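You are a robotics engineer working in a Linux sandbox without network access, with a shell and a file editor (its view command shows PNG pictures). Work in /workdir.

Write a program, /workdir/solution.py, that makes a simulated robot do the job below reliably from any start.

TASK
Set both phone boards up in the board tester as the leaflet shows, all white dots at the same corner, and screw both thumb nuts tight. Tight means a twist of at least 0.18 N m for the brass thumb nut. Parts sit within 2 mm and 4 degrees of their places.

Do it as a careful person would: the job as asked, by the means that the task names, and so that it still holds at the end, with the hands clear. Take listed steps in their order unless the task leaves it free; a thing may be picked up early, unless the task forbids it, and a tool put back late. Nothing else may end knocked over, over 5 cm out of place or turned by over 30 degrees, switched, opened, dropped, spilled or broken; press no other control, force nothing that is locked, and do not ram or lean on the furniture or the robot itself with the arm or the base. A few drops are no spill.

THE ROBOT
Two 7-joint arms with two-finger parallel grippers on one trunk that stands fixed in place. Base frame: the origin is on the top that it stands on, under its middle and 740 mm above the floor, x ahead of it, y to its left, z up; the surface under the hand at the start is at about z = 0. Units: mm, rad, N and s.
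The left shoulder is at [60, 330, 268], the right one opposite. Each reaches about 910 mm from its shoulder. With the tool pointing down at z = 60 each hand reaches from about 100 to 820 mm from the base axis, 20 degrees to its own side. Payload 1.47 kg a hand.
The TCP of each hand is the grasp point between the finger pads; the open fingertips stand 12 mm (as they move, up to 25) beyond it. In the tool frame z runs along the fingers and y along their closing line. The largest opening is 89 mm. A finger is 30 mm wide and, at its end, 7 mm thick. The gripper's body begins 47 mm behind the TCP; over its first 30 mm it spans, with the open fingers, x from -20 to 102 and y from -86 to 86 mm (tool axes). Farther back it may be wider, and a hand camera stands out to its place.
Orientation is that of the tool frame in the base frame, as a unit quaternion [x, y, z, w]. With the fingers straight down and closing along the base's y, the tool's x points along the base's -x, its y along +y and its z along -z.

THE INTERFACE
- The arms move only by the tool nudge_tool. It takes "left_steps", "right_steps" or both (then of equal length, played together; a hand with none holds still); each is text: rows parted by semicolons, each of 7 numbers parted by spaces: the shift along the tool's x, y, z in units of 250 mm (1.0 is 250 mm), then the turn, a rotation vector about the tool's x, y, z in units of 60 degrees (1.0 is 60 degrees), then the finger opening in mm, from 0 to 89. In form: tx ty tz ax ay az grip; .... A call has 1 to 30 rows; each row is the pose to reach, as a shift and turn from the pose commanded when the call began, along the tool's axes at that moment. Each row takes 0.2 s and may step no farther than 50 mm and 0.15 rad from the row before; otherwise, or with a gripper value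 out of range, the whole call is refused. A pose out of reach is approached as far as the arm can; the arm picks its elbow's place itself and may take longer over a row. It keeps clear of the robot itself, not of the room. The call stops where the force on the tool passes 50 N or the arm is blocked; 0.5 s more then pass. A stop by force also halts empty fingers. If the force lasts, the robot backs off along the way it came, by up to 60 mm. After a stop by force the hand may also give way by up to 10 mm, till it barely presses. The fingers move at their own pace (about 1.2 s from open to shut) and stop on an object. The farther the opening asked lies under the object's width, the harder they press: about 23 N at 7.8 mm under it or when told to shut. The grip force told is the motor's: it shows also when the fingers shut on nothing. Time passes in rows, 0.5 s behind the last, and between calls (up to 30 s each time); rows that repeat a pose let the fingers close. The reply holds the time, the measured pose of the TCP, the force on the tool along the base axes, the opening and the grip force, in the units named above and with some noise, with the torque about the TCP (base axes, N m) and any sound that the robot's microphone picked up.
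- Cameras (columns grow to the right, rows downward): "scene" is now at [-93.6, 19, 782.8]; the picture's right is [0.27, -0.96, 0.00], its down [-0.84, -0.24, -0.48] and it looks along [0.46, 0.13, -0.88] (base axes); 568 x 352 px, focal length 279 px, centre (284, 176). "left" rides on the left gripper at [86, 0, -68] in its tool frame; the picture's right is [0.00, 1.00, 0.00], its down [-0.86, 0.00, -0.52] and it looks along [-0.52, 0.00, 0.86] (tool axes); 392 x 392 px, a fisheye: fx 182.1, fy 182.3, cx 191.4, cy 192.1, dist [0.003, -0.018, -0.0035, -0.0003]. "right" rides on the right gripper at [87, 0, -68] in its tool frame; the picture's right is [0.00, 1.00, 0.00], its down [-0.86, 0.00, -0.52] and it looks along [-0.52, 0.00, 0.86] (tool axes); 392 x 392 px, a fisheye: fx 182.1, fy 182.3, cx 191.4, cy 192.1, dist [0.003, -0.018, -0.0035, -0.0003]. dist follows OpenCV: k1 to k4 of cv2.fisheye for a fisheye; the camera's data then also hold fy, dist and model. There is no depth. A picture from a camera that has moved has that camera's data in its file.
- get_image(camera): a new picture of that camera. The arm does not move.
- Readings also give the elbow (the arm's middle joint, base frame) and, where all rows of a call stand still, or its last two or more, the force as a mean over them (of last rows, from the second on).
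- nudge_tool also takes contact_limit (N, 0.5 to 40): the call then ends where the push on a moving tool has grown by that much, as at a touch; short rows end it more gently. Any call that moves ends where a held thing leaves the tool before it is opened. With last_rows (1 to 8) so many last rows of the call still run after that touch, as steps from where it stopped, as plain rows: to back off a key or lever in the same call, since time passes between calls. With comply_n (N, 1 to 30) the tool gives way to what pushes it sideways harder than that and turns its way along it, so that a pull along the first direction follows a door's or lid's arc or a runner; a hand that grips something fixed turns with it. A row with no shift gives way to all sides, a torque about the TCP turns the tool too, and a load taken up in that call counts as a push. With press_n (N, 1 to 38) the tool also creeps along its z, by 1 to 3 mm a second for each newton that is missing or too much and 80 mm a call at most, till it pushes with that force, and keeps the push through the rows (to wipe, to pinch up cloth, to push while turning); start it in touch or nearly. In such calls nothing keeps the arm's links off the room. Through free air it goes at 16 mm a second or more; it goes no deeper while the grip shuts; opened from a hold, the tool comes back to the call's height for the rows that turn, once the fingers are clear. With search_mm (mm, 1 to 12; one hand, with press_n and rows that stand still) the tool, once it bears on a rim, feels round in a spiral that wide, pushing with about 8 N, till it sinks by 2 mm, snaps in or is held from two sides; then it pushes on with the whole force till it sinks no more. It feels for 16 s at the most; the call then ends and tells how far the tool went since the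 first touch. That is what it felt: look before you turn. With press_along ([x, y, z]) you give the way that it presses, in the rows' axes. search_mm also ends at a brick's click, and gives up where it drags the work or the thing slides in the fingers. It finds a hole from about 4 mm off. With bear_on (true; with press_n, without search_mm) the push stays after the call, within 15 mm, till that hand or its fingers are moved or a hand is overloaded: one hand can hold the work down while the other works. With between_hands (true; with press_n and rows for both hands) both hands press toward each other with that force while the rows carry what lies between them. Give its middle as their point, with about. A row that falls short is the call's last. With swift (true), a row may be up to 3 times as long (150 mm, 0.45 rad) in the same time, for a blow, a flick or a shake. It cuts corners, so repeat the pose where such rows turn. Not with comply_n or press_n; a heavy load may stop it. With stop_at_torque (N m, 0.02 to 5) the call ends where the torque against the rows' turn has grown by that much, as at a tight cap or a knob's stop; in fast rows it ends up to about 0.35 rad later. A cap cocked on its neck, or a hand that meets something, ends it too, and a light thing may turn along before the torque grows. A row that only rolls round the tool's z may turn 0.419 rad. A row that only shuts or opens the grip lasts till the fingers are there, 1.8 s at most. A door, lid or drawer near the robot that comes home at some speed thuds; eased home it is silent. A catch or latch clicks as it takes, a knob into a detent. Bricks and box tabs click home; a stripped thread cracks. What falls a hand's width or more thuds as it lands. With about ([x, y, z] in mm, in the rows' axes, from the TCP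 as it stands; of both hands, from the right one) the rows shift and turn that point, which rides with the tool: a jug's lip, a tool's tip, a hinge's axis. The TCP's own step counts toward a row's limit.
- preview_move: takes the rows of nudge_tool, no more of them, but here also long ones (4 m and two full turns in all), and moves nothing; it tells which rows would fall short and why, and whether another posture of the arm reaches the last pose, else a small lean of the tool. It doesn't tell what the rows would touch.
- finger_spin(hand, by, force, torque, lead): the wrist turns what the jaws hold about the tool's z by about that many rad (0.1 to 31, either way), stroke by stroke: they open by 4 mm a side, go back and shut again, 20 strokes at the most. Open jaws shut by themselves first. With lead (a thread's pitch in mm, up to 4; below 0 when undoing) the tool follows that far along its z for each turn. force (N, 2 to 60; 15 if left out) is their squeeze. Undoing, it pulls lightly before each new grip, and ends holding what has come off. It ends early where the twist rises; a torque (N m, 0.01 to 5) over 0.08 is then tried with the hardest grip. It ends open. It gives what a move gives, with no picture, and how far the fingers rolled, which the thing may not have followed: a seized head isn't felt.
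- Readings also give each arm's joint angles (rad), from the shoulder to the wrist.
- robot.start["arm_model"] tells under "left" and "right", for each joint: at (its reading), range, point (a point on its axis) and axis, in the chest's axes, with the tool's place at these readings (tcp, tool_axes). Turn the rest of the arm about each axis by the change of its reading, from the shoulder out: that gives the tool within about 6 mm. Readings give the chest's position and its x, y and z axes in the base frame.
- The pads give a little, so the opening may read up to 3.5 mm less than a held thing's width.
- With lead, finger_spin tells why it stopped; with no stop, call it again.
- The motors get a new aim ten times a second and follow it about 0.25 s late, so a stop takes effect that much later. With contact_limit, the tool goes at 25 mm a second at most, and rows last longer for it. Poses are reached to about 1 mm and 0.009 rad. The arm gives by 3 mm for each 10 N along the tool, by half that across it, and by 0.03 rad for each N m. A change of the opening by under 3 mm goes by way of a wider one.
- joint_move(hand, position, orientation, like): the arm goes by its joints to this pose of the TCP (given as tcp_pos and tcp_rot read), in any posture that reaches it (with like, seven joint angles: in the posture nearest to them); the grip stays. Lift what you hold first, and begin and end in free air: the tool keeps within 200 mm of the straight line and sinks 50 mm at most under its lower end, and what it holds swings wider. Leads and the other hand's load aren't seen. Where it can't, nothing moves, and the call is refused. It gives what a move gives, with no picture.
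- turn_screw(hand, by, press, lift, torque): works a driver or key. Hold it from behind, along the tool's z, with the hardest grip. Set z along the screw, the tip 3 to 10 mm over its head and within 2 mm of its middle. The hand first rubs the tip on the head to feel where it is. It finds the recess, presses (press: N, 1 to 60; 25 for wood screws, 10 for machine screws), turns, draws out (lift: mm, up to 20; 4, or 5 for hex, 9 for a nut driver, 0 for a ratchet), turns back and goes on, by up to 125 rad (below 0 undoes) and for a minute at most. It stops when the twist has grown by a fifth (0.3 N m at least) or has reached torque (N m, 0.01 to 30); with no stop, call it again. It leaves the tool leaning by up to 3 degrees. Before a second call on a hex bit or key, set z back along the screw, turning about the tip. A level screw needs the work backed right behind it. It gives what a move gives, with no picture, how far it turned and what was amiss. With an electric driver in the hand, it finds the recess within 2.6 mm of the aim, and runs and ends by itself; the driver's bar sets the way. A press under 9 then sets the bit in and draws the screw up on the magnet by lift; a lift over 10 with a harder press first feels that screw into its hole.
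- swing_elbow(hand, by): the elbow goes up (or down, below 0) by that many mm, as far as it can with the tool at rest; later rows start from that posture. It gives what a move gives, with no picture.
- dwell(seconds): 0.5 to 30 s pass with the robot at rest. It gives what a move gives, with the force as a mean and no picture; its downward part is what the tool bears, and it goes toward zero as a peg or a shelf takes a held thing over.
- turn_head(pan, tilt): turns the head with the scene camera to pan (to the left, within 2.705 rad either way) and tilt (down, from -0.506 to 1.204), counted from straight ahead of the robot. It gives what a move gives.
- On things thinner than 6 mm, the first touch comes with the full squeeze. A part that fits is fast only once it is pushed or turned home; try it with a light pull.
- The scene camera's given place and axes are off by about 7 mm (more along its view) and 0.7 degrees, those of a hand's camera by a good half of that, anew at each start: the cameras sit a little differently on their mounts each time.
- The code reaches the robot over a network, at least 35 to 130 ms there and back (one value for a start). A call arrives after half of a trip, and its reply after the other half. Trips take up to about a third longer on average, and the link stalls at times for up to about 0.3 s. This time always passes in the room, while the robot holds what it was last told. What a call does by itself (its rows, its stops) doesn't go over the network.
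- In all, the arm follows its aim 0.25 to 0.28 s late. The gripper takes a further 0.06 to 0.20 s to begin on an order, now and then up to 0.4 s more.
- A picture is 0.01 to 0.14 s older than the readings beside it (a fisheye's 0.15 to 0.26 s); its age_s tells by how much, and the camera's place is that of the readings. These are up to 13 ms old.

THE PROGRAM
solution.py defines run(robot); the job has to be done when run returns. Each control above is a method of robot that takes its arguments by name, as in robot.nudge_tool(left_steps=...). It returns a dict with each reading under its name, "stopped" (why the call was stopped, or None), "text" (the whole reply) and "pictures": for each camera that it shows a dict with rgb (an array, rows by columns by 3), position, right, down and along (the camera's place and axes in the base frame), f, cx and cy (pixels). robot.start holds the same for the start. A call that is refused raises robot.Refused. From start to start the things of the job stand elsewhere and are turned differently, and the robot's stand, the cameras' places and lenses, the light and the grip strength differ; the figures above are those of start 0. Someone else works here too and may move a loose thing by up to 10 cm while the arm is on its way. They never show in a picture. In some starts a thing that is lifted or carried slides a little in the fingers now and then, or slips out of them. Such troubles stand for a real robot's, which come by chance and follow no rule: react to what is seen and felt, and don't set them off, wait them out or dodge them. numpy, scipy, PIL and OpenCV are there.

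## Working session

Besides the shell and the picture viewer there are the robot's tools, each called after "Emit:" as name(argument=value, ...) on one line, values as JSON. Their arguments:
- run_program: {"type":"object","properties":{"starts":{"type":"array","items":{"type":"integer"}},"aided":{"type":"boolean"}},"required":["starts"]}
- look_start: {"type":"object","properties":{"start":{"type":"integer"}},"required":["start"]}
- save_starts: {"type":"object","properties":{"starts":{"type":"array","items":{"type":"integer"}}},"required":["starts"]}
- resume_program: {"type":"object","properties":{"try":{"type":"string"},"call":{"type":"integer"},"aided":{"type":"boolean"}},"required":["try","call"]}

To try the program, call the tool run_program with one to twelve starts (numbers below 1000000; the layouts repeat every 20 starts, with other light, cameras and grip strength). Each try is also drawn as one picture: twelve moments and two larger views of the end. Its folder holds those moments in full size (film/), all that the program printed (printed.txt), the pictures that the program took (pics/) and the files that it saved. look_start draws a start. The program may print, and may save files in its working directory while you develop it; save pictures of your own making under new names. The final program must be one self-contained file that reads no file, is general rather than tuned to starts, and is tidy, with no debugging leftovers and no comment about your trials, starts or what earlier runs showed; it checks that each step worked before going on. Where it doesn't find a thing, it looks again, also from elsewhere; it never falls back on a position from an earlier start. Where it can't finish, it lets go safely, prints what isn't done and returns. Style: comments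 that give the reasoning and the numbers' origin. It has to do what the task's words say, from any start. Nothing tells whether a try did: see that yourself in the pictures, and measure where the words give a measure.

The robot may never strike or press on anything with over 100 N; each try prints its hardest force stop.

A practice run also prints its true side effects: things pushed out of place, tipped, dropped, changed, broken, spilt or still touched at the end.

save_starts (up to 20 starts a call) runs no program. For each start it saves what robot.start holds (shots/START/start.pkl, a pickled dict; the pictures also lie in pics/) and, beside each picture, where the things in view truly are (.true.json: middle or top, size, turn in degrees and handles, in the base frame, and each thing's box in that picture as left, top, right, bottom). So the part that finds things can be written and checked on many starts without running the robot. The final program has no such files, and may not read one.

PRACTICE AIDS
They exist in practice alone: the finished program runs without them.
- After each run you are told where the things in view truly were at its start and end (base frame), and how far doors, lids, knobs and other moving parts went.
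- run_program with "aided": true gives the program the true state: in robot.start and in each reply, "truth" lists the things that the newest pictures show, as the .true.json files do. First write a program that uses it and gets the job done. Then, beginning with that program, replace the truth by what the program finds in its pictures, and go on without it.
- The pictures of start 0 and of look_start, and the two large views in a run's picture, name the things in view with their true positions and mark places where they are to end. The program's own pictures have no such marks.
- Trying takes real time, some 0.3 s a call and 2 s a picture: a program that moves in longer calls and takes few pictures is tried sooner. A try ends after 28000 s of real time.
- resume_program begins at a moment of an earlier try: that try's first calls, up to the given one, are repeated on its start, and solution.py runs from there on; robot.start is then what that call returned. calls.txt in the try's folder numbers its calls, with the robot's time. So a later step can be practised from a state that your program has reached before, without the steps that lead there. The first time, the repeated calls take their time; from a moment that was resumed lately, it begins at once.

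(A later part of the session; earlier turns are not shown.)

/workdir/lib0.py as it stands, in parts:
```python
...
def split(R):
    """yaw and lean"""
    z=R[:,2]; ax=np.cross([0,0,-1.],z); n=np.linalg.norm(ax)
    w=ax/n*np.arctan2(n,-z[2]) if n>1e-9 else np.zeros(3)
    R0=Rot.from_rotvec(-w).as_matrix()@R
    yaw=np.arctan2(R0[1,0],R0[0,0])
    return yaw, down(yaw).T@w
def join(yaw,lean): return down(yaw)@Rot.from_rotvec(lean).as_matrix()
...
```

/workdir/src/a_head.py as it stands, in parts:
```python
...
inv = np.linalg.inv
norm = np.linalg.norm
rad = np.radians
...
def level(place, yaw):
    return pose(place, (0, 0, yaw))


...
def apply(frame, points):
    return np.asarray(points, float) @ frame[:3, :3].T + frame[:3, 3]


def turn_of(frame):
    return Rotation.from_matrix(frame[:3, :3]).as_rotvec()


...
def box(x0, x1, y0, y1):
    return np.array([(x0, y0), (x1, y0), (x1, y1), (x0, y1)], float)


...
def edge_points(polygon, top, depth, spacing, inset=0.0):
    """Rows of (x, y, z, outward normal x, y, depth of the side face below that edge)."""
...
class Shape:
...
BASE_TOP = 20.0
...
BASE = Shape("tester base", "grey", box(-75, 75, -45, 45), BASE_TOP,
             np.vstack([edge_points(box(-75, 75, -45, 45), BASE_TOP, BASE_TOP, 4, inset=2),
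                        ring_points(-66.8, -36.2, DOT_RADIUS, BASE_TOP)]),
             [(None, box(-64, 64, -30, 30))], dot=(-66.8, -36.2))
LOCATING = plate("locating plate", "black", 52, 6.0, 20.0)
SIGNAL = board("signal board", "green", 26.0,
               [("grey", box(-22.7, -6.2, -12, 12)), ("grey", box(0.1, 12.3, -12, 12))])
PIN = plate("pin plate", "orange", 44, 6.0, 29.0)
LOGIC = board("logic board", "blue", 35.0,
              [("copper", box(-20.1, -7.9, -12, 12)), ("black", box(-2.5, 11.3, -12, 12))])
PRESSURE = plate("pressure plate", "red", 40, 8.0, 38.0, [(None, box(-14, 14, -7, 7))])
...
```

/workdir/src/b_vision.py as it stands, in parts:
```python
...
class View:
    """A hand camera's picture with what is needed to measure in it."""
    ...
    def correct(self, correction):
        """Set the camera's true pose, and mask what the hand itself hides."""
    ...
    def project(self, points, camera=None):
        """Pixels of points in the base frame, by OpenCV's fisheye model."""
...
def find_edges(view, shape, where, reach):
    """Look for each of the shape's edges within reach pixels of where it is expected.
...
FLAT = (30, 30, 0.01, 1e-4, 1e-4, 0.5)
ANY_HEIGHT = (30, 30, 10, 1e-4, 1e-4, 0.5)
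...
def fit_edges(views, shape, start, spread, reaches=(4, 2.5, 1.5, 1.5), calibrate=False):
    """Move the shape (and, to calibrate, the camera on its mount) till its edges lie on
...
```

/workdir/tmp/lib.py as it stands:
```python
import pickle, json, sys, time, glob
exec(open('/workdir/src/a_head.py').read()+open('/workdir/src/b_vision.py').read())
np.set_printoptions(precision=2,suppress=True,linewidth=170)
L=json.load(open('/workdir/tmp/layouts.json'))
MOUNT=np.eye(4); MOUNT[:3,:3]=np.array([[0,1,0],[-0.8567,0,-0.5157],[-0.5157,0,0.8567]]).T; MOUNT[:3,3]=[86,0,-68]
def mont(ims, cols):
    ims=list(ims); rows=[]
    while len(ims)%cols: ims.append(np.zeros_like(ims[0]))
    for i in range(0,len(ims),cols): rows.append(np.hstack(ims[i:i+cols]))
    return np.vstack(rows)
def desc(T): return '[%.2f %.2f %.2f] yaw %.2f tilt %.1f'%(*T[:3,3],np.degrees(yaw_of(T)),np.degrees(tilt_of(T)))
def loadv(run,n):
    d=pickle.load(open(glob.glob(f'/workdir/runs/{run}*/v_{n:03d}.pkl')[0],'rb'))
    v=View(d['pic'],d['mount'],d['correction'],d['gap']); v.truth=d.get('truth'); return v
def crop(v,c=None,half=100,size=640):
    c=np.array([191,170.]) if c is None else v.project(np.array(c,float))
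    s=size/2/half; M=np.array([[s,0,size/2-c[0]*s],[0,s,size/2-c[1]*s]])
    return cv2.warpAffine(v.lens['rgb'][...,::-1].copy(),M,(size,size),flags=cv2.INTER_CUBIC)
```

```bash
cd /workdir; cut -c1-220 runs/008_start0/printed.txt
```

```text
   5.1 start [374.4 114.8 306.1] yaw 180.0 lean [0. 0.] J [  60.  -21.  -22.  123.   -8.   76. -138.] elbow z 558.8
   5.1 swing [374.4 114.8 306.1] yaw 180.0 lean [0. 0.] J [  60.  -21.  -22.  123.   -8.   76. -138.] elbow z 558.8
   7.8 at base [255.3 22.0 120.4] yaw -168.5 lean [-0.1  0.1] J [  66.  -10.   -8.  147.   -2.   43. -109.] elbow z 567.2
   7.8 swing [255.6 22.4 120.7] yaw -168.6 lean [0.1 0.2] J [  66.  -11.   -8.  148.   -2.   43. -110.] elbow z 567.2
  12.6 rolled [256.4 22.1 118.6] yaw -57.0 lean [ 0.1 -0.2] J [ 53. -10.   5. 147.   1.  43.  -0.] elbow z 567.3
  12.6 swing [256.5 22.2 118.6] yaw -57.2 lean [ 0.1 -0.2] J [ 53. -10.   5. 147.   1.  43.  -0.] elbow z 567.3
  15.4 far [480.3 -80.0 121.5] yaw -91.7 lean [ 0.1 -0.1] J [ 45.  28.  -1.  96.   1.  55. -48.] elbow z 501.3
  15.4 swing [479.9 -79.7 121.6] yaw -91.6 lean [ 0.2 -0.1] J [ 45.  28.  -1.  97.   1.  55. -47.] elbow z 500.3
  22.6 back [256.5 22.2 120.2] yaw 85.9 lean [-0.2  0. ] J [ 66. -10.  -8. 147.  -2.  43. 145.] elbow z 567.4
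  22.6 swing [256.6 22.1 120.2] yaw 85.7 lean [0. 0.] J [ 66. -10.  -8. 147.  -2.  43. 145.] elbow z 564.3
  26.4 near [284.5 308.0 120.0] yaw 80.6 lean [ 0.1 -0.2] J [ 34. -50. -32. 171. -29.  58. 108.] elbow z 490.6
  26.4 swing [284.8 308.1 121.1] yaw 80.6 lean [ 0.1 -0.2] J [ 21. -46. -19. 171. -16.  55.  98.] elbow z 505.9
  34.8 far [479.5 -80.7 118.9] yaw -91.1 lean [-0.2 -0.1] J [ 53.  29. -10.  96.   6.  56. -51.] elbow z 496.7
  34.8 swing [479.3 -80.4 119.1] yaw -91.1 lean [-0.3  0. ] J [ 53.  29. -10.  96.   6.  55. -51.] elbow z 497.7
  38.4 base [258.1 21.6 120.2] yaw -91.8 lean [0.  0.3] J [ 61. -10.  -4. 147.  -1.  43. -34.] elbow z 565.8
  38.4 swing [258.2 21.6 120.2] yaw -91.8 lean [0.  0.3] J [ 61. -10.  -4. 147.  -1.  43. -34.] elbow z 565.8
  41.4 hold [0. 0. 0.] [0. 0. 0.] [ 61.02 -10.2   -3.9  147.42  -0.8   42.51 -33.98]
  42.2 hold [0.  0.  0.1] [0. 0. 0.] [ 61.02 -10.2   -3.9  147.42  -0.8   42.51 -33.98]
  43.0 hold [0.  0.  0.1] [0. 0. 0.] [ 61.02 -10.2   -3.9  147.42  -0.8   42.51 -33.98]
  43.8 hold [0.  0.  0.1] [0. 0. 0.] [ 61.02 -10.2   -3.9  147.42  -0.8   42.51 -33.98]
  46.6 longhold [0.  0.  0.1] [0. 0. 0.] [ 61.02 -10.2   -3.9  147.42  -0.8   42.51 -33.98]
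  49.4 longhold [0.  0.  0.1] [0. 0. 0.] [ 61.02 -10.2   -3.9  147.42  -0.8   42.51 -33.98]
  52.1 longhold [0.  0.  0.1] [0. 0. 0.] [ 61.02 -10.2   -3.9  147.42  -0.8   42.51 -33.98]
  53.1 down3 [-0.8 -0.6 -0.4] [0. 0. 0.] [ 61.08  -9.68  -3.78 147.59  -0.69  41.83 -33.92]
  54.1 down3 [-0.7 -0.5 -0.6] [0. 0. 0.] [ 61.08  -9.22  -3.72 147.82  -0.69  41.2  -33.92]
  55.0 down3 [-1.1 -0.3 -1. ] [0. 0. 0.] [ 61.02  -8.82  -3.72 147.99  -0.69  40.62 -33.92]
  56.0 down3 [-0.8 -0.3 -0.7] [0. 0. 0.] [ 61.02  -8.42  -3.72 148.22  -0.57  39.99 -33.92]
  57.0 down3 [-0.8 -0.5 -0.8] [0. 0. 0.] [ 61.02  -8.02  -3.72 148.4   -0.57  39.3  -33.98]
  58.0 down3 [-1.  -0.2 -0.7] [0. 0. 0.] [ 61.02  -7.62  -3.72 148.63  -0.52  38.79 -33.98]
  59.0 down3 [-1.1 -0.1 -0.7] [0. 0. 0.] [ 61.02  -7.22  -3.72 148.68  -0.52  38.22 -33.98]
  60.0 down3 [-1.  -0.2 -1.3] [0. 0. 0.] [ 60.91  -6.59  -3.61 148.91  -0.52  37.47 -34.09]
  60.7 x.3 [-1.3 -0.2 -1.2] [0. 0. 0.] [ 61.02  -6.59  -3.61 148.91  -0.52  37.47 -34.09]
  61.5 x.3 [-1.6 -0.3 -1.2] [0. 0. 0.] [ 61.02  -6.59  -3.61 148.91  -0.52  37.47 -34.09]
  62.2 x.3 [-0.8  0.3 -1.3] [0. 0. 0.] [ 60.91  -6.59  -3.72 148.91  -0.52  37.41 -34.21]
  63.0 x.3 [-1.2  0.2 -1.3] [0. 0. 0.] [ 60.91  -6.59  -3.72 148.91  -0.52  37.41 -34.21]
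  63.8 x.3 [-1.5  0.2 -1.3] [0. 0. 0.] [ 60.91  -6.59  -3.72 148.91  -0.52  37.41 -34.21]
  64.6 x.3 [-1.8  0.2 -1.3] [0. 0. 0.] [ 60.91  -6.59  -3.72 148.91  -0.52  37.41 -34.21]
  65.3 x.3 [-1.4  0.5 -1.1] [0. 0. 0.] [ 60.79  -6.47  -3.78 148.8   -0.52  37.41 -34.38]
  66.3 x.3 [-1.7  0.2 -0.8] [0. 0. 0.] [ 60.79  -6.47  -3.78 148.68  -0.52  37.47 -34.38]
  67.0 y-.3 [-1.6  0.5 -0.7] [0. 0. 0.] [ 60.79  -6.47  -3.78 148.68  -0.52  37.47 -34.38]
  67.8 y-.3 [-1.1 -0.5 -0.7] [0. 0. 0.] [ 60.79  -6.3   -3.72 148.51  -0.4   37.47 -34.32]
  68.6 y-.3 [-1.2  0.  -0.8] [0. 0. 0.] [ 60.79  -6.3   -3.72 148.51  -0.4   37.47 -34.32]
  69.3 y-.3 [-1.1  0.3 -0.8] [0. 0. 0.] [ 60.79  -6.3   -3.72 148.51  -0.4   37.47 -34.32]
  70.2 y-.3 [-0.8 -0.6 -0.7] [0. 0. 0.] [ 60.79  -6.19  -3.72 148.28  -0.4   37.47 -34.32]
  71.0 y-.3 [-0.8 -0.2 -0.8] [0. 0. 0.] [ 60.79  -6.19  -3.72 148.4   -0.4   37.47 -34.32]
  71.8 y-.3 [-0.8  0.1 -0.8] [0. 0. 0.] [ 60.79  -6.19  -3.72 148.4   -0.4   37.47 -34.32]
  72.6 y-.3 [-0.8  0.4 -0.8] [0. 0. 0.] [ 60.79  -6.19  -3.72 148.4   -0.4   37.47 -34.32]
  73.5 up3 [-0.8 -0.2 -0.2] [0. 0. 0.] [ 60.79  -6.47  -3.61 147.99  -0.4   38.22 -34.21]
  74.5 up3 [-0.8 -0.1 -0.4] [0. 0. 0.] [ 60.79  -6.99  -3.61 147.88  -0.52  38.79 -34.21]
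  75.5 up3 [-1.  -0.3 -0.8] [0. 0. 0.] [ 60.68  -7.39  -3.61 147.82  -0.52  39.3  -34.21]
  76.4 up3 [-1.  -0.3 -0.2] [0. 0. 0.] [ 60.68  -7.91  -3.5  147.59  -0.52  39.99 -34.21]
  77.6 feel1.5 [-0.9 -0.3  0.3] [0. 0. 0.] [ 60.68  -7.68  -3.5  147.59  -0.52  39.82 -34.21]
  78.8 feel1.5 [-2.1 -0.6 -0.4] [0. 0. 0.] [ 60.79  -7.51  -3.38 147.82  -0.52  39.42 -33.98]
  80.0 feel1.5 [-1.4 -0.5 -0.3] [0. 0. 0.] [ 60.68  -7.22  -3.38 147.82  -0.52  39.08 -34.09]
  81.3 feel1.5 [-1.5 -0.3  0.1] [0. 0. 0.] [ 60.68  -7.1   -3.38 147.88  -0.4   38.9  -34.09]
  82.4 feel1.5 [-1.7 -0.4 -0.9] [0. 0. 0.] [ 60.68  -6.7   -3.38 147.99  -0.4   38.5  -34.09]
  83.6 feel1.5 [-1.6 -0.5 -0.5] [0. 0. 0.] [ 60.68  -6.59  -3.38 148.11  -0.4   38.27 -34.21]
  84.8 feel1.5 [-1.4 -0.5 -1. ] [0. 0. 0.] [ 60.68  -6.3   -3.38 148.22  -0.4   37.82 -34.21]
  86.0 feel1.5 [-1.5 -0.4 -0.3] [0. 0. 0.] [ 60.68  -6.07  -3.38 148.22  -0.4   37.59 -34.21]
  87.7 wiggle [-1.2 -0.8 -0.3] [0. 0. 0.] [ 60.62  -6.07  -3.32 148.22  -0.29  37.59 -34.21]
  89.5 wiggle [-1.5 -0.7 -0.5] [0. 0. 0.] [ 60.5   -6.07  -3.21 148.22  -0.29  37.59 -34.21]
  91.3 wiggle [-1.  -0.2 -0.5] [0. 0. 0.] [ 60.28  -6.07  -3.09 148.22  -0.29  37.59 -34.38]
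  93.0 wiggle [-1.7 -0.8 -0.5] [0. 0. 0.] [ 60.28  -6.07  -2.92 148.22  -0.29  37.59 -34.21]
  95.6 dwell [-1.7 -0.8 -0.5] [0. 0. 0.] [ 60.28  -6.07  -2.92 148.22  -0.29  37.59 -34.21]
  98.1 dwell [-1.7 -0.8 -0.6] [0. 0. 0.] [ 60.28  -6.07  -2.92 148.22  -0.29  37.59 -34.21]
 100.8 dwell [-1.7 -0.8 -0.5] [0. 0. 0.] [ 60.28  -6.07  -2.92 148.22  -0.29  37.59 -34.21]
 102.8 high [330.1 -99.8 328.8] yaw -57.1 lean [ 0.2 -0.1] J [57.  6.  1. 93. -0. 81.  1.] elbow z 552.7
 105.3 out [415.6 -209.3 330.1] yaw -57.1 lean [ 0.2 -0.1] J [ 56.  53.   2.  20.  -2. 107.  -0.] elbow z 403.7
 106.1 out [415.7 -210.4 329.5] yaw -57.1 lean [ 0.3 -0. ] J [ 56.  53.   2.  21.  -2. 107.  -0.] elbow z 405.3
 108.6 back [317.1 -110.0 329.0] yaw -57.1 lean [0.2 0. ] J [58.  6.  2. 93. -1. 81.  3.] elbow z 550.6
 111.2 back [118.0 90.6 328.9] yaw -57.1 lean [0.3 0.1] J [ 64. -47.   8. 138.   5.  89.  12.] elbow z 505.9
 111.2 END real 98 s, calls 67, looks 0
```

```bash
cd /workdir; cat > tmp/t4.py <<'E'
from lib import *
import copy
def load(run,name): return pickle.load(open(f'{run}/v_{name}.pkl','rb'))
def grown(sh,d,dx=0):
    s=copy.copy(sh); e=sh.edges.copy()
    out=(np.abs(e[:,0])>sh.outline[:,0].max()-0.01)|(np.abs(e[:,1])>sh.outline[:,1].max()-0.01)
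    e[out,:2]+=e[out,3:5]*d; s.edges=e; return s
def fitd(v,sh,w):
    for it in range(3):
        pts,seen,ac,cl=find_edges(v,sh,w,1.5)
        pts,seen,ac=pts[cl],seen[cl],ac[cl]
        idx=[np.argmin(norm(sh.edges[:,:2]-p[:2],axis=1)) for p in pts]; e=sh.edges[idx]
        out=(np.abs(e[:,0])>sh.outline[:,0].max()-0.01)|(np.abs(e[:,1])>sh.outline[:,1].max()-0.01)
        nn=np.c_[e[:,3:5],np.zeros(len(e))]
        def res(x): return np.r_[((v.project(apply(w@level(x[:3],x[3]),pts+nn*np.where(out,x[4],x[5])[:,None]))-seen)*ac).sum(1),x[5]*.01]
        r=least_squares(res,np.zeros(6),loss='cauchy',f_scale=.3)
        w2=w@level(r.x[:3],r.x[3])
    return w2,r.x[4],r.x[5],np.median(np.abs(r.fun))
for n,sh in [(1,BASE),(2,BASE),(3,BASE),(4,BASE),(7,BASE),(8,BASE),(11,BASE),(14,BASE),(5,LOCATING),(6,LOCATING),(8,LOCATING),(11,LOCATING),(12,PIN),(5,PIN),(6,PIN),(5,PRESSURE),(6,PRESSURE)]:
    v=loadv('007',n); v.correct(loadv('007',8).camera@np.eye(4) if 0 else inv(loadv('007',8).given)@loadv('007',8).camera)
    t=[t for t in v.truth if t['name']==sh.name][0]
    f=fit_edges([v],sh,level((*t['centre'][:2],t['foot_top_z'][0]),rad(t['yaw'])),ANY_HEIGHT)
    w,d,d2,m=fitd(v,sh,f.where)
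    print(n,sh.name,desc(f.where),'|',desc(w),'grow %.2f inner %.2f res %.2f'%(d,d2,m),t['foot_top_z'])
E
python3 tmp/t4.py
```

```text
1 tester base [256.79 22.40 -1.34] yaw 84.54 tilt 0.0 | [256.86 22.68 0.22] yaw 84.55 tilt 0.0 grow -0.37 inner -0.44 res 0.10 [0.0, 58.0]
2 tester base [256.89 22.14 0.30] yaw 84.51 tilt 0.0 | [256.93 22.29 0.75] yaw 84.51 tilt 0.0 grow -0.17 inner -0.01 res 0.15 [0.0, 58.0]
3 tester base [256.95 22.29 0.10] yaw 84.56 tilt 0.0 | [256.88 22.19 0.61] yaw 84.54 tilt 0.0 grow -0.19 inner 0.02 res 0.15 [0.0, 58.0]
4 tester base [256.77 22.39 -0.20] yaw 84.59 tilt 0.0 | [256.65 22.30 0.77] yaw 84.58 tilt 0.0 grow -0.37 inner -0.11 res 0.15 [0.0, 58.0]
7 tester base [256.40 21.86 -0.42] yaw 84.75 tilt 0.0 | [256.42 21.87 -0.51] yaw 84.75 tilt 0.0 grow 0.04 inner -0.02 res 0.15 [0.0, 58.0]
8 tester base [256.86 22.18 0.18] yaw 84.47 tilt 0.0 | [256.84 22.07 0.55] yaw 84.46 tilt 0.0 grow -0.14 inner -0.08 res 0.13 [0.0, 58.0]
11 tester base [257.26 22.32 -0.18] yaw 84.50 tilt 0.0 | [257.26 22.37 -0.02] yaw 84.50 tilt 0.0 grow -0.05 inner -0.20 res 0.17 [0.0, 58.0]
14 tester base [257.39 22.24 0.19] yaw 84.49 tilt 0.0 | [257.38 22.37 0.61] yaw 84.49 tilt 0.0 grow -0.17 inner -0.02 res 0.11 [0.0, 58.0]
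5 locating plate [369.72 287.89 18.76] yaw -102.79 tilt 0.0 | [369.74 287.96 18.51] yaw -102.79 tilt 0.0 grow 0.08 inner 0.18 res 0.12 [17.0, 26.0]
6 locating plate [370.40 289.13 18.59] yaw -102.89 tilt 0.0 | [370.39 289.09 18.47] yaw -102.89 tilt 0.0 grow 0.04 inner -0.02 res 0.12 [17.0, 26.0]
8 locating plate [256.53 21.77 21.36] yaw 84.48 tilt 0.0 | [256.53 21.74 21.50] yaw 84.48 tilt 0.0 grow -0.05 inner 0.02 res 0.12 [20.0, 29.0]
11 locating plate [256.98 22.45 21.19] yaw 84.42 tilt 0.0 | [256.99 22.47 21.27] yaw 84.42 tilt 0.0 grow -0.03 inner 0.01 res 0.15 [20.0, 29.0]
12 pin plate [452.56 269.10 18.40] yaw -102.94 tilt 0.0 | [452.55 269.04 18.58] yaw -102.94 tilt 0.0 grow -0.06 inner -0.01 res 0.13 [17.0, 26.0]
5 pin plate [452.45 269.10 18.75] yaw -102.95 tilt 0.0 | [452.43 269.09 18.81] yaw -102.95 tilt 0.0 grow -0.03 inner -0.05 res 0.11 [17.0, 26.0]
6 pin plate [453.14 270.27 18.90] yaw -102.92 tilt 0.0 | [453.17 270.23 18.78] yaw -102.94 tilt 0.0 grow 0.07 inner -0.01 res 0.15 [17.0, 26.0]
5 pressure plate [286.86 306.77 19.13] yaw -102.83 tilt 0.0 | [286.88 306.71 19.24] yaw -102.85 tilt 0.0 grow -0.09 inner 0.04 res 0.15 [17.0, 25.0]
6 pressure plate [287.41 307.98 18.59] yaw -102.82 tilt 0.0 | [287.53 308.04 18.89] yaw -102.84 tilt 0.0 grow -0.18 inner 0.04 res 0.12 [17.0, 25.0]
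```

```bash
cd /workdir; cat > tmp/t5.py <<'E'
from lib import *
def load(run,name): return pickle.load(open(f'{run}/v_{name}.pkl','rb'))
ims=[]
for n,c in (('sig',(489,-83,19)),('logic',(418,-69,19))):
    for k in (1,2,3,4):
        v=View(load('runs/004_start0',f'{n}_{k}')['pic'],MOUNT,np.eye(4),89); print(n,k,v.camera[:3,3]-c)
        ims.append(crop(v,c,52,480))
v=loadv('007',10); ims.append(crop(v,(254,-14,77),52,480))
v=loadv('007',11); ims.append(crop(v,(257,23,28),52,480))
v=loadv('007',9); ims.append(crop(v,(489,-83,19),52,480))
v=loadv('007',15); ims.append(crop(v,(418,-69,19),52,480))
cv2.imwrite('tmp/a.png',mont(ims,4))
E
python3 tmp/t5.py
```

```text
sig 1 [ 21.8 -26.4 120.8]
sig 2 [ -8.8 -47.4 131.2]
sig 3 [ 53.1 -62.3 115.9]
sig 4 [  2.2  -0.5 126.3]
logic 1 [ 32.   -6.8 122.4]
logic 2 [ -8.8 -48.6 132.5]
logic 3 [ 78.8 -16.4 116.6]
logic 4 [ -1.1  -0.3 126.4]
```

View /workdir/tmp/a.png

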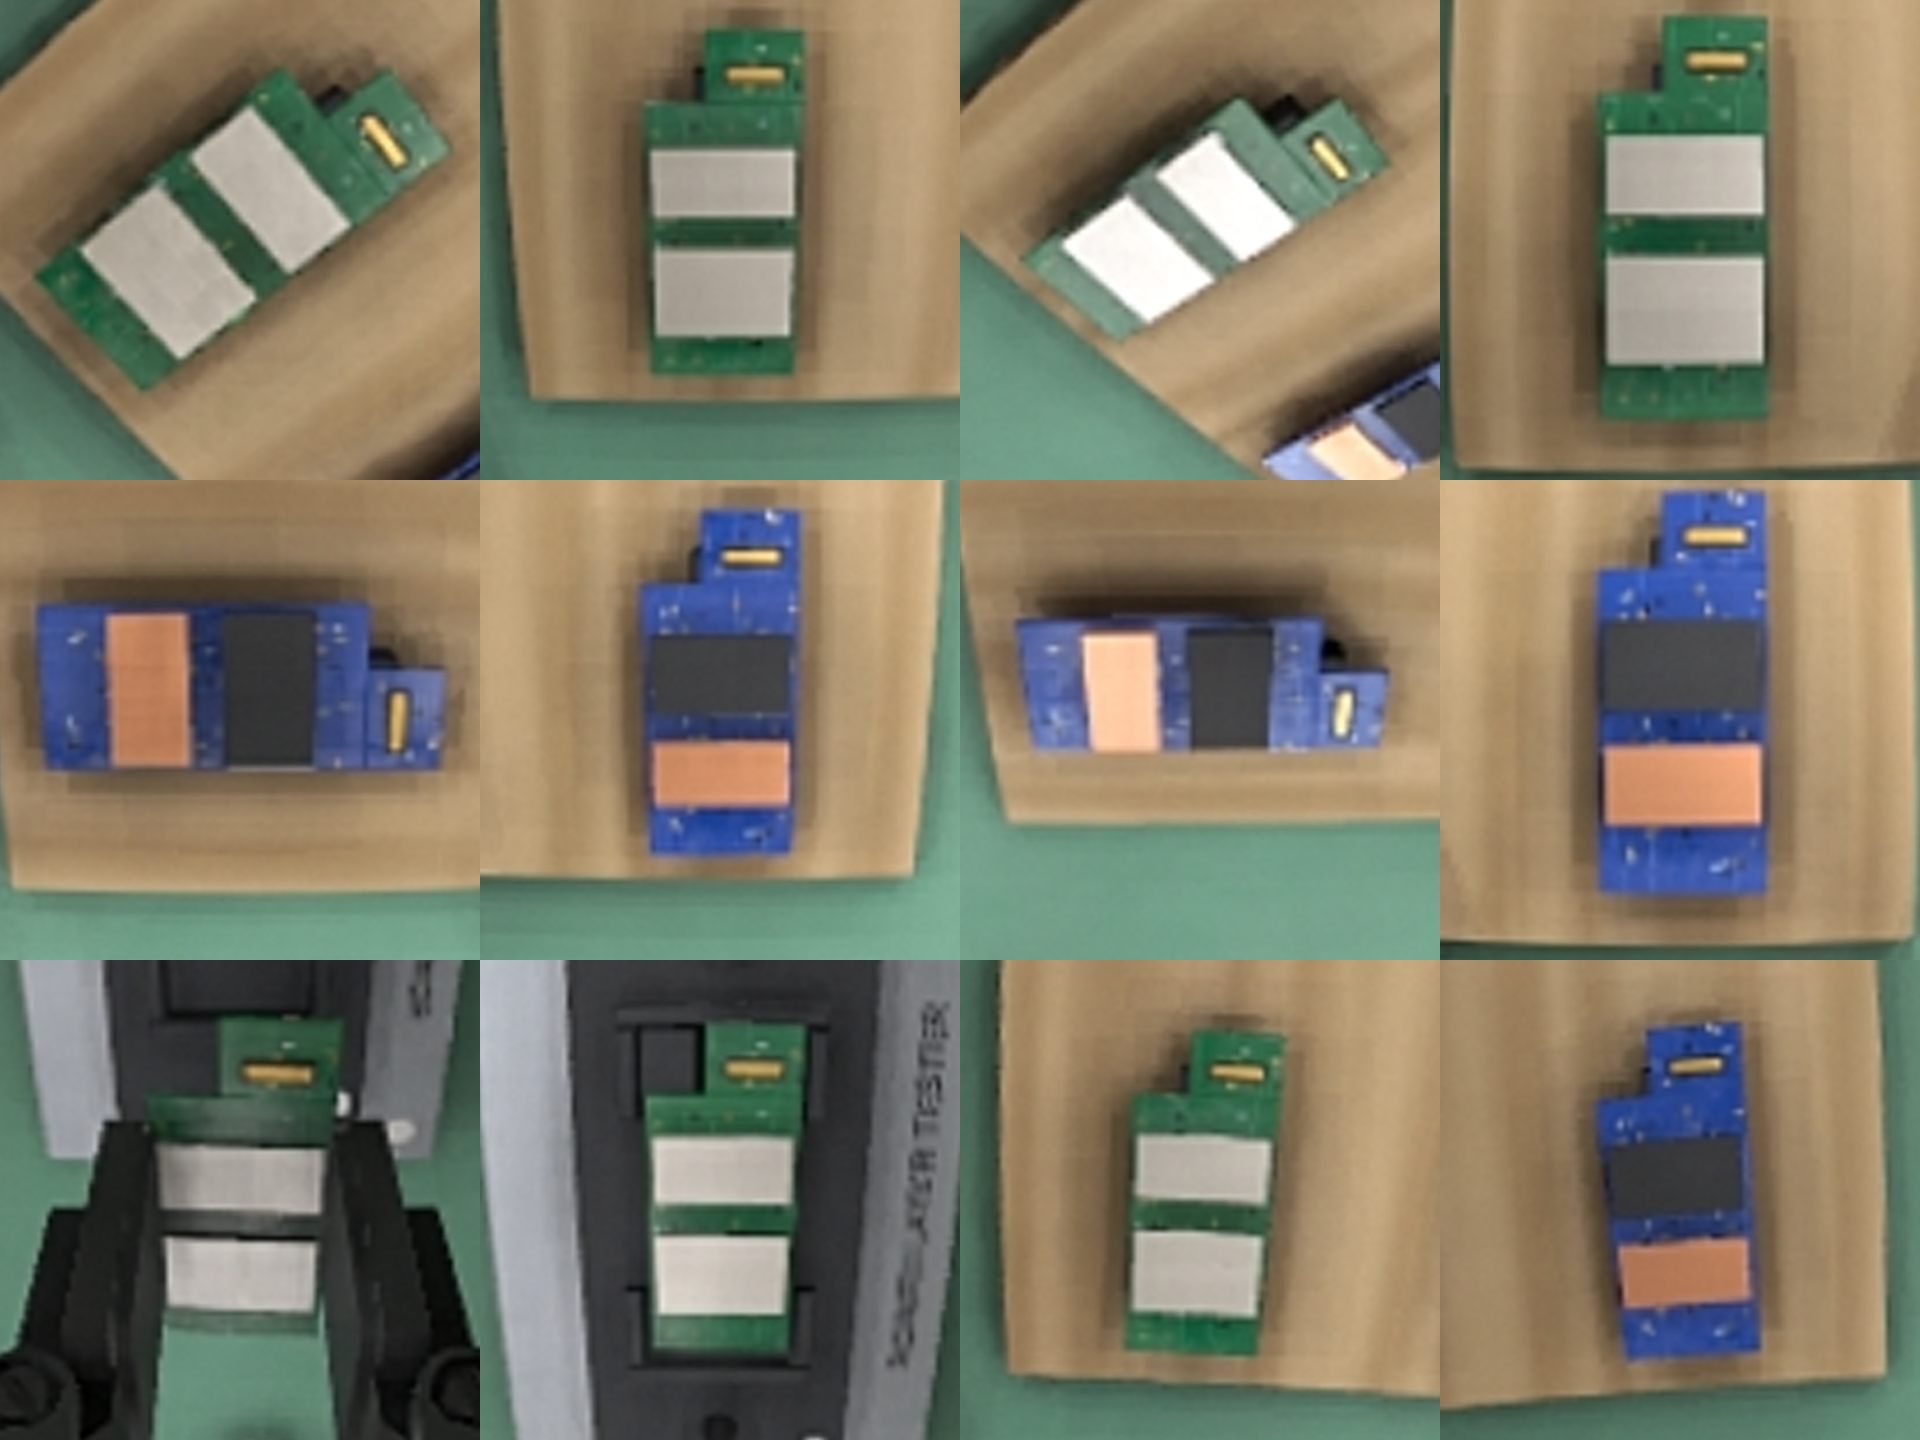

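```bash
cd /workdir; python3 - <<'E'
s=open('src/a_head.py').read()
s=s.replace('''np.vstack([edge_points(box(-75, 75, -45, 45), BASE_TOP, BASE_TOP, 4, inset=2),''','''# Its rounded rim shows as an edge 1 mm under its top.
             np.vstack([edge_points(box(-74.85, 74.85, -44.85, 44.85), 19, 19, 4, inset=2),''')
open('src/a_head.py','w').write(s)
E
cat > tmp/t6.py <<'E'
from lib import *
def load(run,name): return pickle.load(open(f'{run}/v_{name}.pkl','rb'))
run='runs/004_start0'
V={n:[View(load(run,f'{n}_{k}')['pic'],MOUNT,np.eye(4),89) for k in range(5)] for n in ['base','press','loc','logic','sig']}
f=fit_edges(V['base'],BASE,level((257,23,0),rad(86)),FLAT,(8,5,3,2,1.5,1.5),calibrate=True)
print(desc(f.where),f.quality,f.correction[:3,3],np.degrees(turn_of(f.correction)))
for vs in V.values():
    for v in vs: v.correct(f.correction)
for n,sh in (('press',PRESSURE),('loc',LOCATING)):
    t=L['0'][sh.name]
    for v in V[n]: print(n,desc(fit_edges([v],sh,level((t[0],t[1],17),rad(t[3])),ANY_HEIGHT).where))
W=[loadv('007',n) for n in (1,2,3,4)]
f=fit_edges(W,BASE,level((257,23,0),rad(86)),FLAT,(8,5,3,2,1.5,1.5),calibrate=True)
print(desc(f.where),f.quality,f.correction[:3,3],np.degrees(turn_of(f.correction)))
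for n,k in (('sig',9),('logic',15)):
    v=loadv('007',k); v.correct(f.correction); V[n].append(v)
names='hl hw nx ny t c0 c1 c2 c3 h0 h1 cw'.split()
def make(p,sh):
    hl,hw,nx,ny,t,c0,c1,c2,c3,h0,h1,cw=p
    def ep(poly,ref,top,depth,sp,inset):
        rows=[]
        for i in range(len(poly)):
            a,b=poly[i],poly[(i+1)%len(poly)]; ln=norm(ref[(i+1)%len(poly)]-ref[i]); way=(b-a)/norm(b-a)
            cnt=max(1,round((ln-2*inset)/sp))
            for s in (inset+(np.arange(cnt)+.5)/cnt*(ln-2*inset))/ln: rows.append([*(a+(b-a)*s),top,way[1],-way[0],depth])
        return np.array(rows)
    out=np.array([(-hl,-hw),(hl,-hw),(hl,ny),(nx,ny),(nx,hw),(-hl,hw)])
    e=[ep(out,sh.outline,t,t,2,1)]
    e[0]=e[0]
    for (a,b,h),(_,ref) in zip(((c0,c1,h0),(c2,c3,h1)),sh.patches):
        q=ep(box(a,b,-cw,cw),ref,t+h,h,2,1.5); e.append(q[np.abs(q[:,3])>.5])
    return Shape(sh.name,sh.colour,sh.outline,t,np.vstack(e),[],thin=True)
def pts_of(sh,v,w):
    p=sh.edges[:,:3].copy(); eye=apply(inv(w),v.camera[:3,3])-p
    side=(eye[:,:2]*sh.edges[:,3:5]).sum(1)>0; p[side,2]-=sh.edges[side,5]; return p
for n,sh in (('sig',SIGNAL),('logic',LOGIC)):
    t=L['0'][sh.name]; w0=level((t[0],t[1],17),rad(t[3]))
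    p0=np.array([31,13,19,3,1.0,sh.patches[0][1][0,0],sh.patches[0][1][1,0],sh.patches[1][1][0,0],sh.patches[1][1][1,0],1.5,1.5,12])
    vs=V[n]; x=np.r_[p0,np.zeros(4+3*len(vs))]
    def poses(x): return [w0@level(x[12:15]+x[16+3*i:19+3*i],x[15]) for i in range(len(vs))]
    for reach in (3,2,1.2,1.2):
        m=make(x[:12],sh); E=[]
        for v,w in zip(vs,poses(x)):
            v.free[:]=1; E.append(find_edges(v,m,w,reach))
        def res(x):
            m=make(x[:12],sh)
            return np.r_[np.concatenate([(((v.project(apply(w,pts_of(m,v,w)))-e[1])*e[2]).sum(1))[e[3]] for v,w,e in zip(vs,poses(x),E)]),x[16:]*0.6,(x[:12]-p0)*.05,x[14]*.5]
        r=least_squares(res,x,loss='cauchy',f_scale=.35); x=r.x
    print(n,dict(zip(names,x[:12].round(2))),x[12:16],np.median(np.abs(r.fun)))
    print(x[16:].reshape(-1,3))
    m=make(x[:12],sh)
    for v in vs: f=fit_edges([v],m,w0,ANY_HEIGHT); print(desc(f.where),f.quality)
E
python3 tmp/t6.py
```

```text
[257.08 22.04 0.00] yaw 84.32 tilt 0.0 0.993517017828201 [-0.06  2.7   0.16] [-0.36 -0.12  0.26]
press [287.59 307.66 16.82] yaw -103.16 tilt 0.0
press [287.16 307.05 16.57] yaw -103.09 tilt 0.0
press [287.07 307.18 16.61] yaw -103.08 tilt 0.0
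press [287.61 307.43 16.94] yaw -103.04 tilt 0.0
press [287.20 307.64 16.93] yaw -102.89 tilt 0.0
loc [370.88 288.58 16.99] yaw -103.08 tilt 0.0
loc [370.59 288.09 16.91] yaw -102.88 tilt 0.0
loc [370.16 288.35 17.09] yaw -103.04 tilt 0.0
loc [370.35 288.02 16.90] yaw -103.02 tilt 0.0
loc [369.79 288.51 16.90] yaw -103.00 tilt 0.0
[256.87 22.34 -0.00] yaw 84.56 tilt 0.0 0.9919354838709677 [-0.24  3.36 -0.11] [-0.26 -0.    0.01]
sig {'hl': np.float64(30.97), 'hw': np.float64(11.87), 'nx': np.float64(19.03), 'ny': np.float64(3.29), 't': np.float64(1.6), 'c0': np.float64(-21.99), 'c1': np.float64(-6.22), 'c2': np.float64(0.26), 'c3': np.float64(11.88), 'h0': np.float64(1.85), 'h1': np.float64(1.81), 'cw': np.float64(12.63)} [-0.25 -0.08 -0.07 -0.01] 0.13696265011759426
[[-0.21  0.31  0.05]
 [-0.12  0.16 -0.29]
 [-0.02 -0.05 -2.14]
 [-1.55 -2.28 -3.7 ]
 [ 0.35 -0.3   0.66]
 [ 0.35  0.04  0.09]]
[489.35 -82.50 17.53] yaw -101.87 tilt 0.0 0.8524590163934426
[489.12 -82.64 16.60] yaw -101.49 tilt 0.0 0.8934426229508197
[488.85 -82.75 14.93] yaw -101.68 tilt 0.0 0.8360655737704918
[487.09 -80.85 13.37] yaw -100.93 tilt 0.0 0.819672131147541
[488.57 -83.02 17.73] yaw -101.40 tilt 0.0 0.819672131147541
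[488.93 -83.14 17.21] yaw -101.15 tilt 0.0 0.8360655737704918
logic {'hl': np.float64(31.31), 'hw': np.float64(13.26), 'nx': np.float64(19.12), 'ny': np.float64(2.97), 't': np.float64(-0.35), 'c0': np.float64(-20.14), 'c1': np.float64(-8.28), 'c2': np.float64(-2.97), 'c3': np.float64(11.01), 'h0': np.float64(2.21), 'h1': np.float64(1.12), 'cw': np.float64(12.02)} [0.32 0.49 0.03 0.  ] 0.1720704405405336
[[ 0.07  0.08 -0.71]
 [-0.25  0.53  1.28]
 [-0.44 -0.1  -0.  ]
 [ 0.27  0.15 -0.21]
 [ 0.63 -0.41 -0.02]
 [-0.09 -0.15  0.51]]
[418.41 -69.67 15.44] yaw -100.81 tilt 0.0 0.8114754098360656
[418.99 -69.21 17.64] yaw -101.24 tilt 0.0 0.8770491803278688
[418.50 -68.77 16.46] yaw -100.89 tilt 0.0 0.8852459016393442
[418.54 -69.69 16.58] yaw -101.30 tilt 0.0 0.8770491803278688
[417.87 -69.94 16.74] yaw -100.69 tilt 0.0 0.9590163934426229
[418.25 -69.24 17.29] yaw -100.52 tilt 0.0 0.9180327868852459
```

```bash
cd /workdir; python3 - <<'E'
s=open('tmp/t6.py').read()
s=s.replace("    e[0]=e[0]\n","""    xs=ep(sh.outline,sh.outline,t,t,2,1)[:,0]; e[0]=e[0][~np.any([(xs>r[0,0]-1.5)&(xs<r[1,0]+1.5) for _,r in sh.patches],axis=0)]\n""")
s=s.replace("for v in V[n]: print(n,desc","for v in []: print(n,desc").replace("dict(zip(names,x[:12].round(2)))","' '.join('%s %.2f'%i for i in zip(names,x[:12]))").replace("x[16:]*0.6","x[16:]*1.5")
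open('tmp/t6.py','w').write(s)
E
python3 tmp/t6.py
```

```text
[257.08 22.04 0.00] yaw 84.32 tilt 0.0 0.993517017828201 [-0.06  2.7   0.16] [-0.36 -0.12  0.26]
[256.87 22.34 -0.00] yaw 84.56 tilt 0.0 0.9919354838709677 [-0.24  3.36 -0.11] [-0.26 -0.    0.01]
sig hl 31.00 hw 13.08 nx 19.05 ny 2.99 t 1.63 c0 -22.10 c1 -6.19 c2 0.26 c3 11.93 h0 1.30 h1 1.55 cw 11.45 [-0.29  0.07 -0.41 -0.01] 0.14302050019070905
[[-0.07  0.2   0.03]
 [-0.12  0.06 -0.08]
 [-0.01 -0.18 -1.76]
 [-1.06 -1.21 -2.  ]
 [ 0.38 -0.06  0.82]
 [ 0.24  0.04  0.  ]]
[489.46 -82.65 17.01] yaw -101.30 tilt 0.0 0.9767441860465116
[489.62 -82.67 16.39] yaw -100.69 tilt 0.0 0.9534883720930233
[488.96 -82.64 14.75] yaw -101.40 tilt 0.0 1.0
[487.86 -81.22 14.20] yaw -100.89 tilt 0.0 0.9186046511627907
[488.99 -83.09 17.44] yaw -101.32 tilt 0.0 1.0
[489.08 -83.02 16.76] yaw -100.85 tilt 0.0 0.9883720930232558
logic hl 31.36 hw 13.15 nx 19.11 ny 3.05 t -0.43 c0 -20.17 c1 -8.30 c2 -2.98 c3 11.03 h0 2.25 h1 0.99 cw 12.03 [ 0.2   0.51 -0.1   0.  ] 0.14775286534303275
[[ 0.11  0.08 -0.09]
 [-0.12  0.41  1.26]
 [-0.39 -0.1  -0.03]
 [ 0.4   0.13 -0.12]
 [ 0.76 -0.41  0.04]
 [-0.06 -0.1   0.19]]
[418.42 -69.62 15.80] yaw -100.90 tilt 0.0 0.9666666666666667
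[418.80 -69.18 17.53] yaw -101.20 tilt 0.0 0.9666666666666667
[418.45 -68.67 16.29] yaw -100.88 tilt 0.0 0.9777777777777777
[418.32 -69.66 16.37] yaw -101.52 tilt 0.0 0.9444444444444444
[417.91 -69.96 16.64] yaw -100.97 tilt 0.0 0.9666666666666667
[418.33 -69.19 16.95] yaw -100.76 tilt 0.0 0.9777777777777777
```

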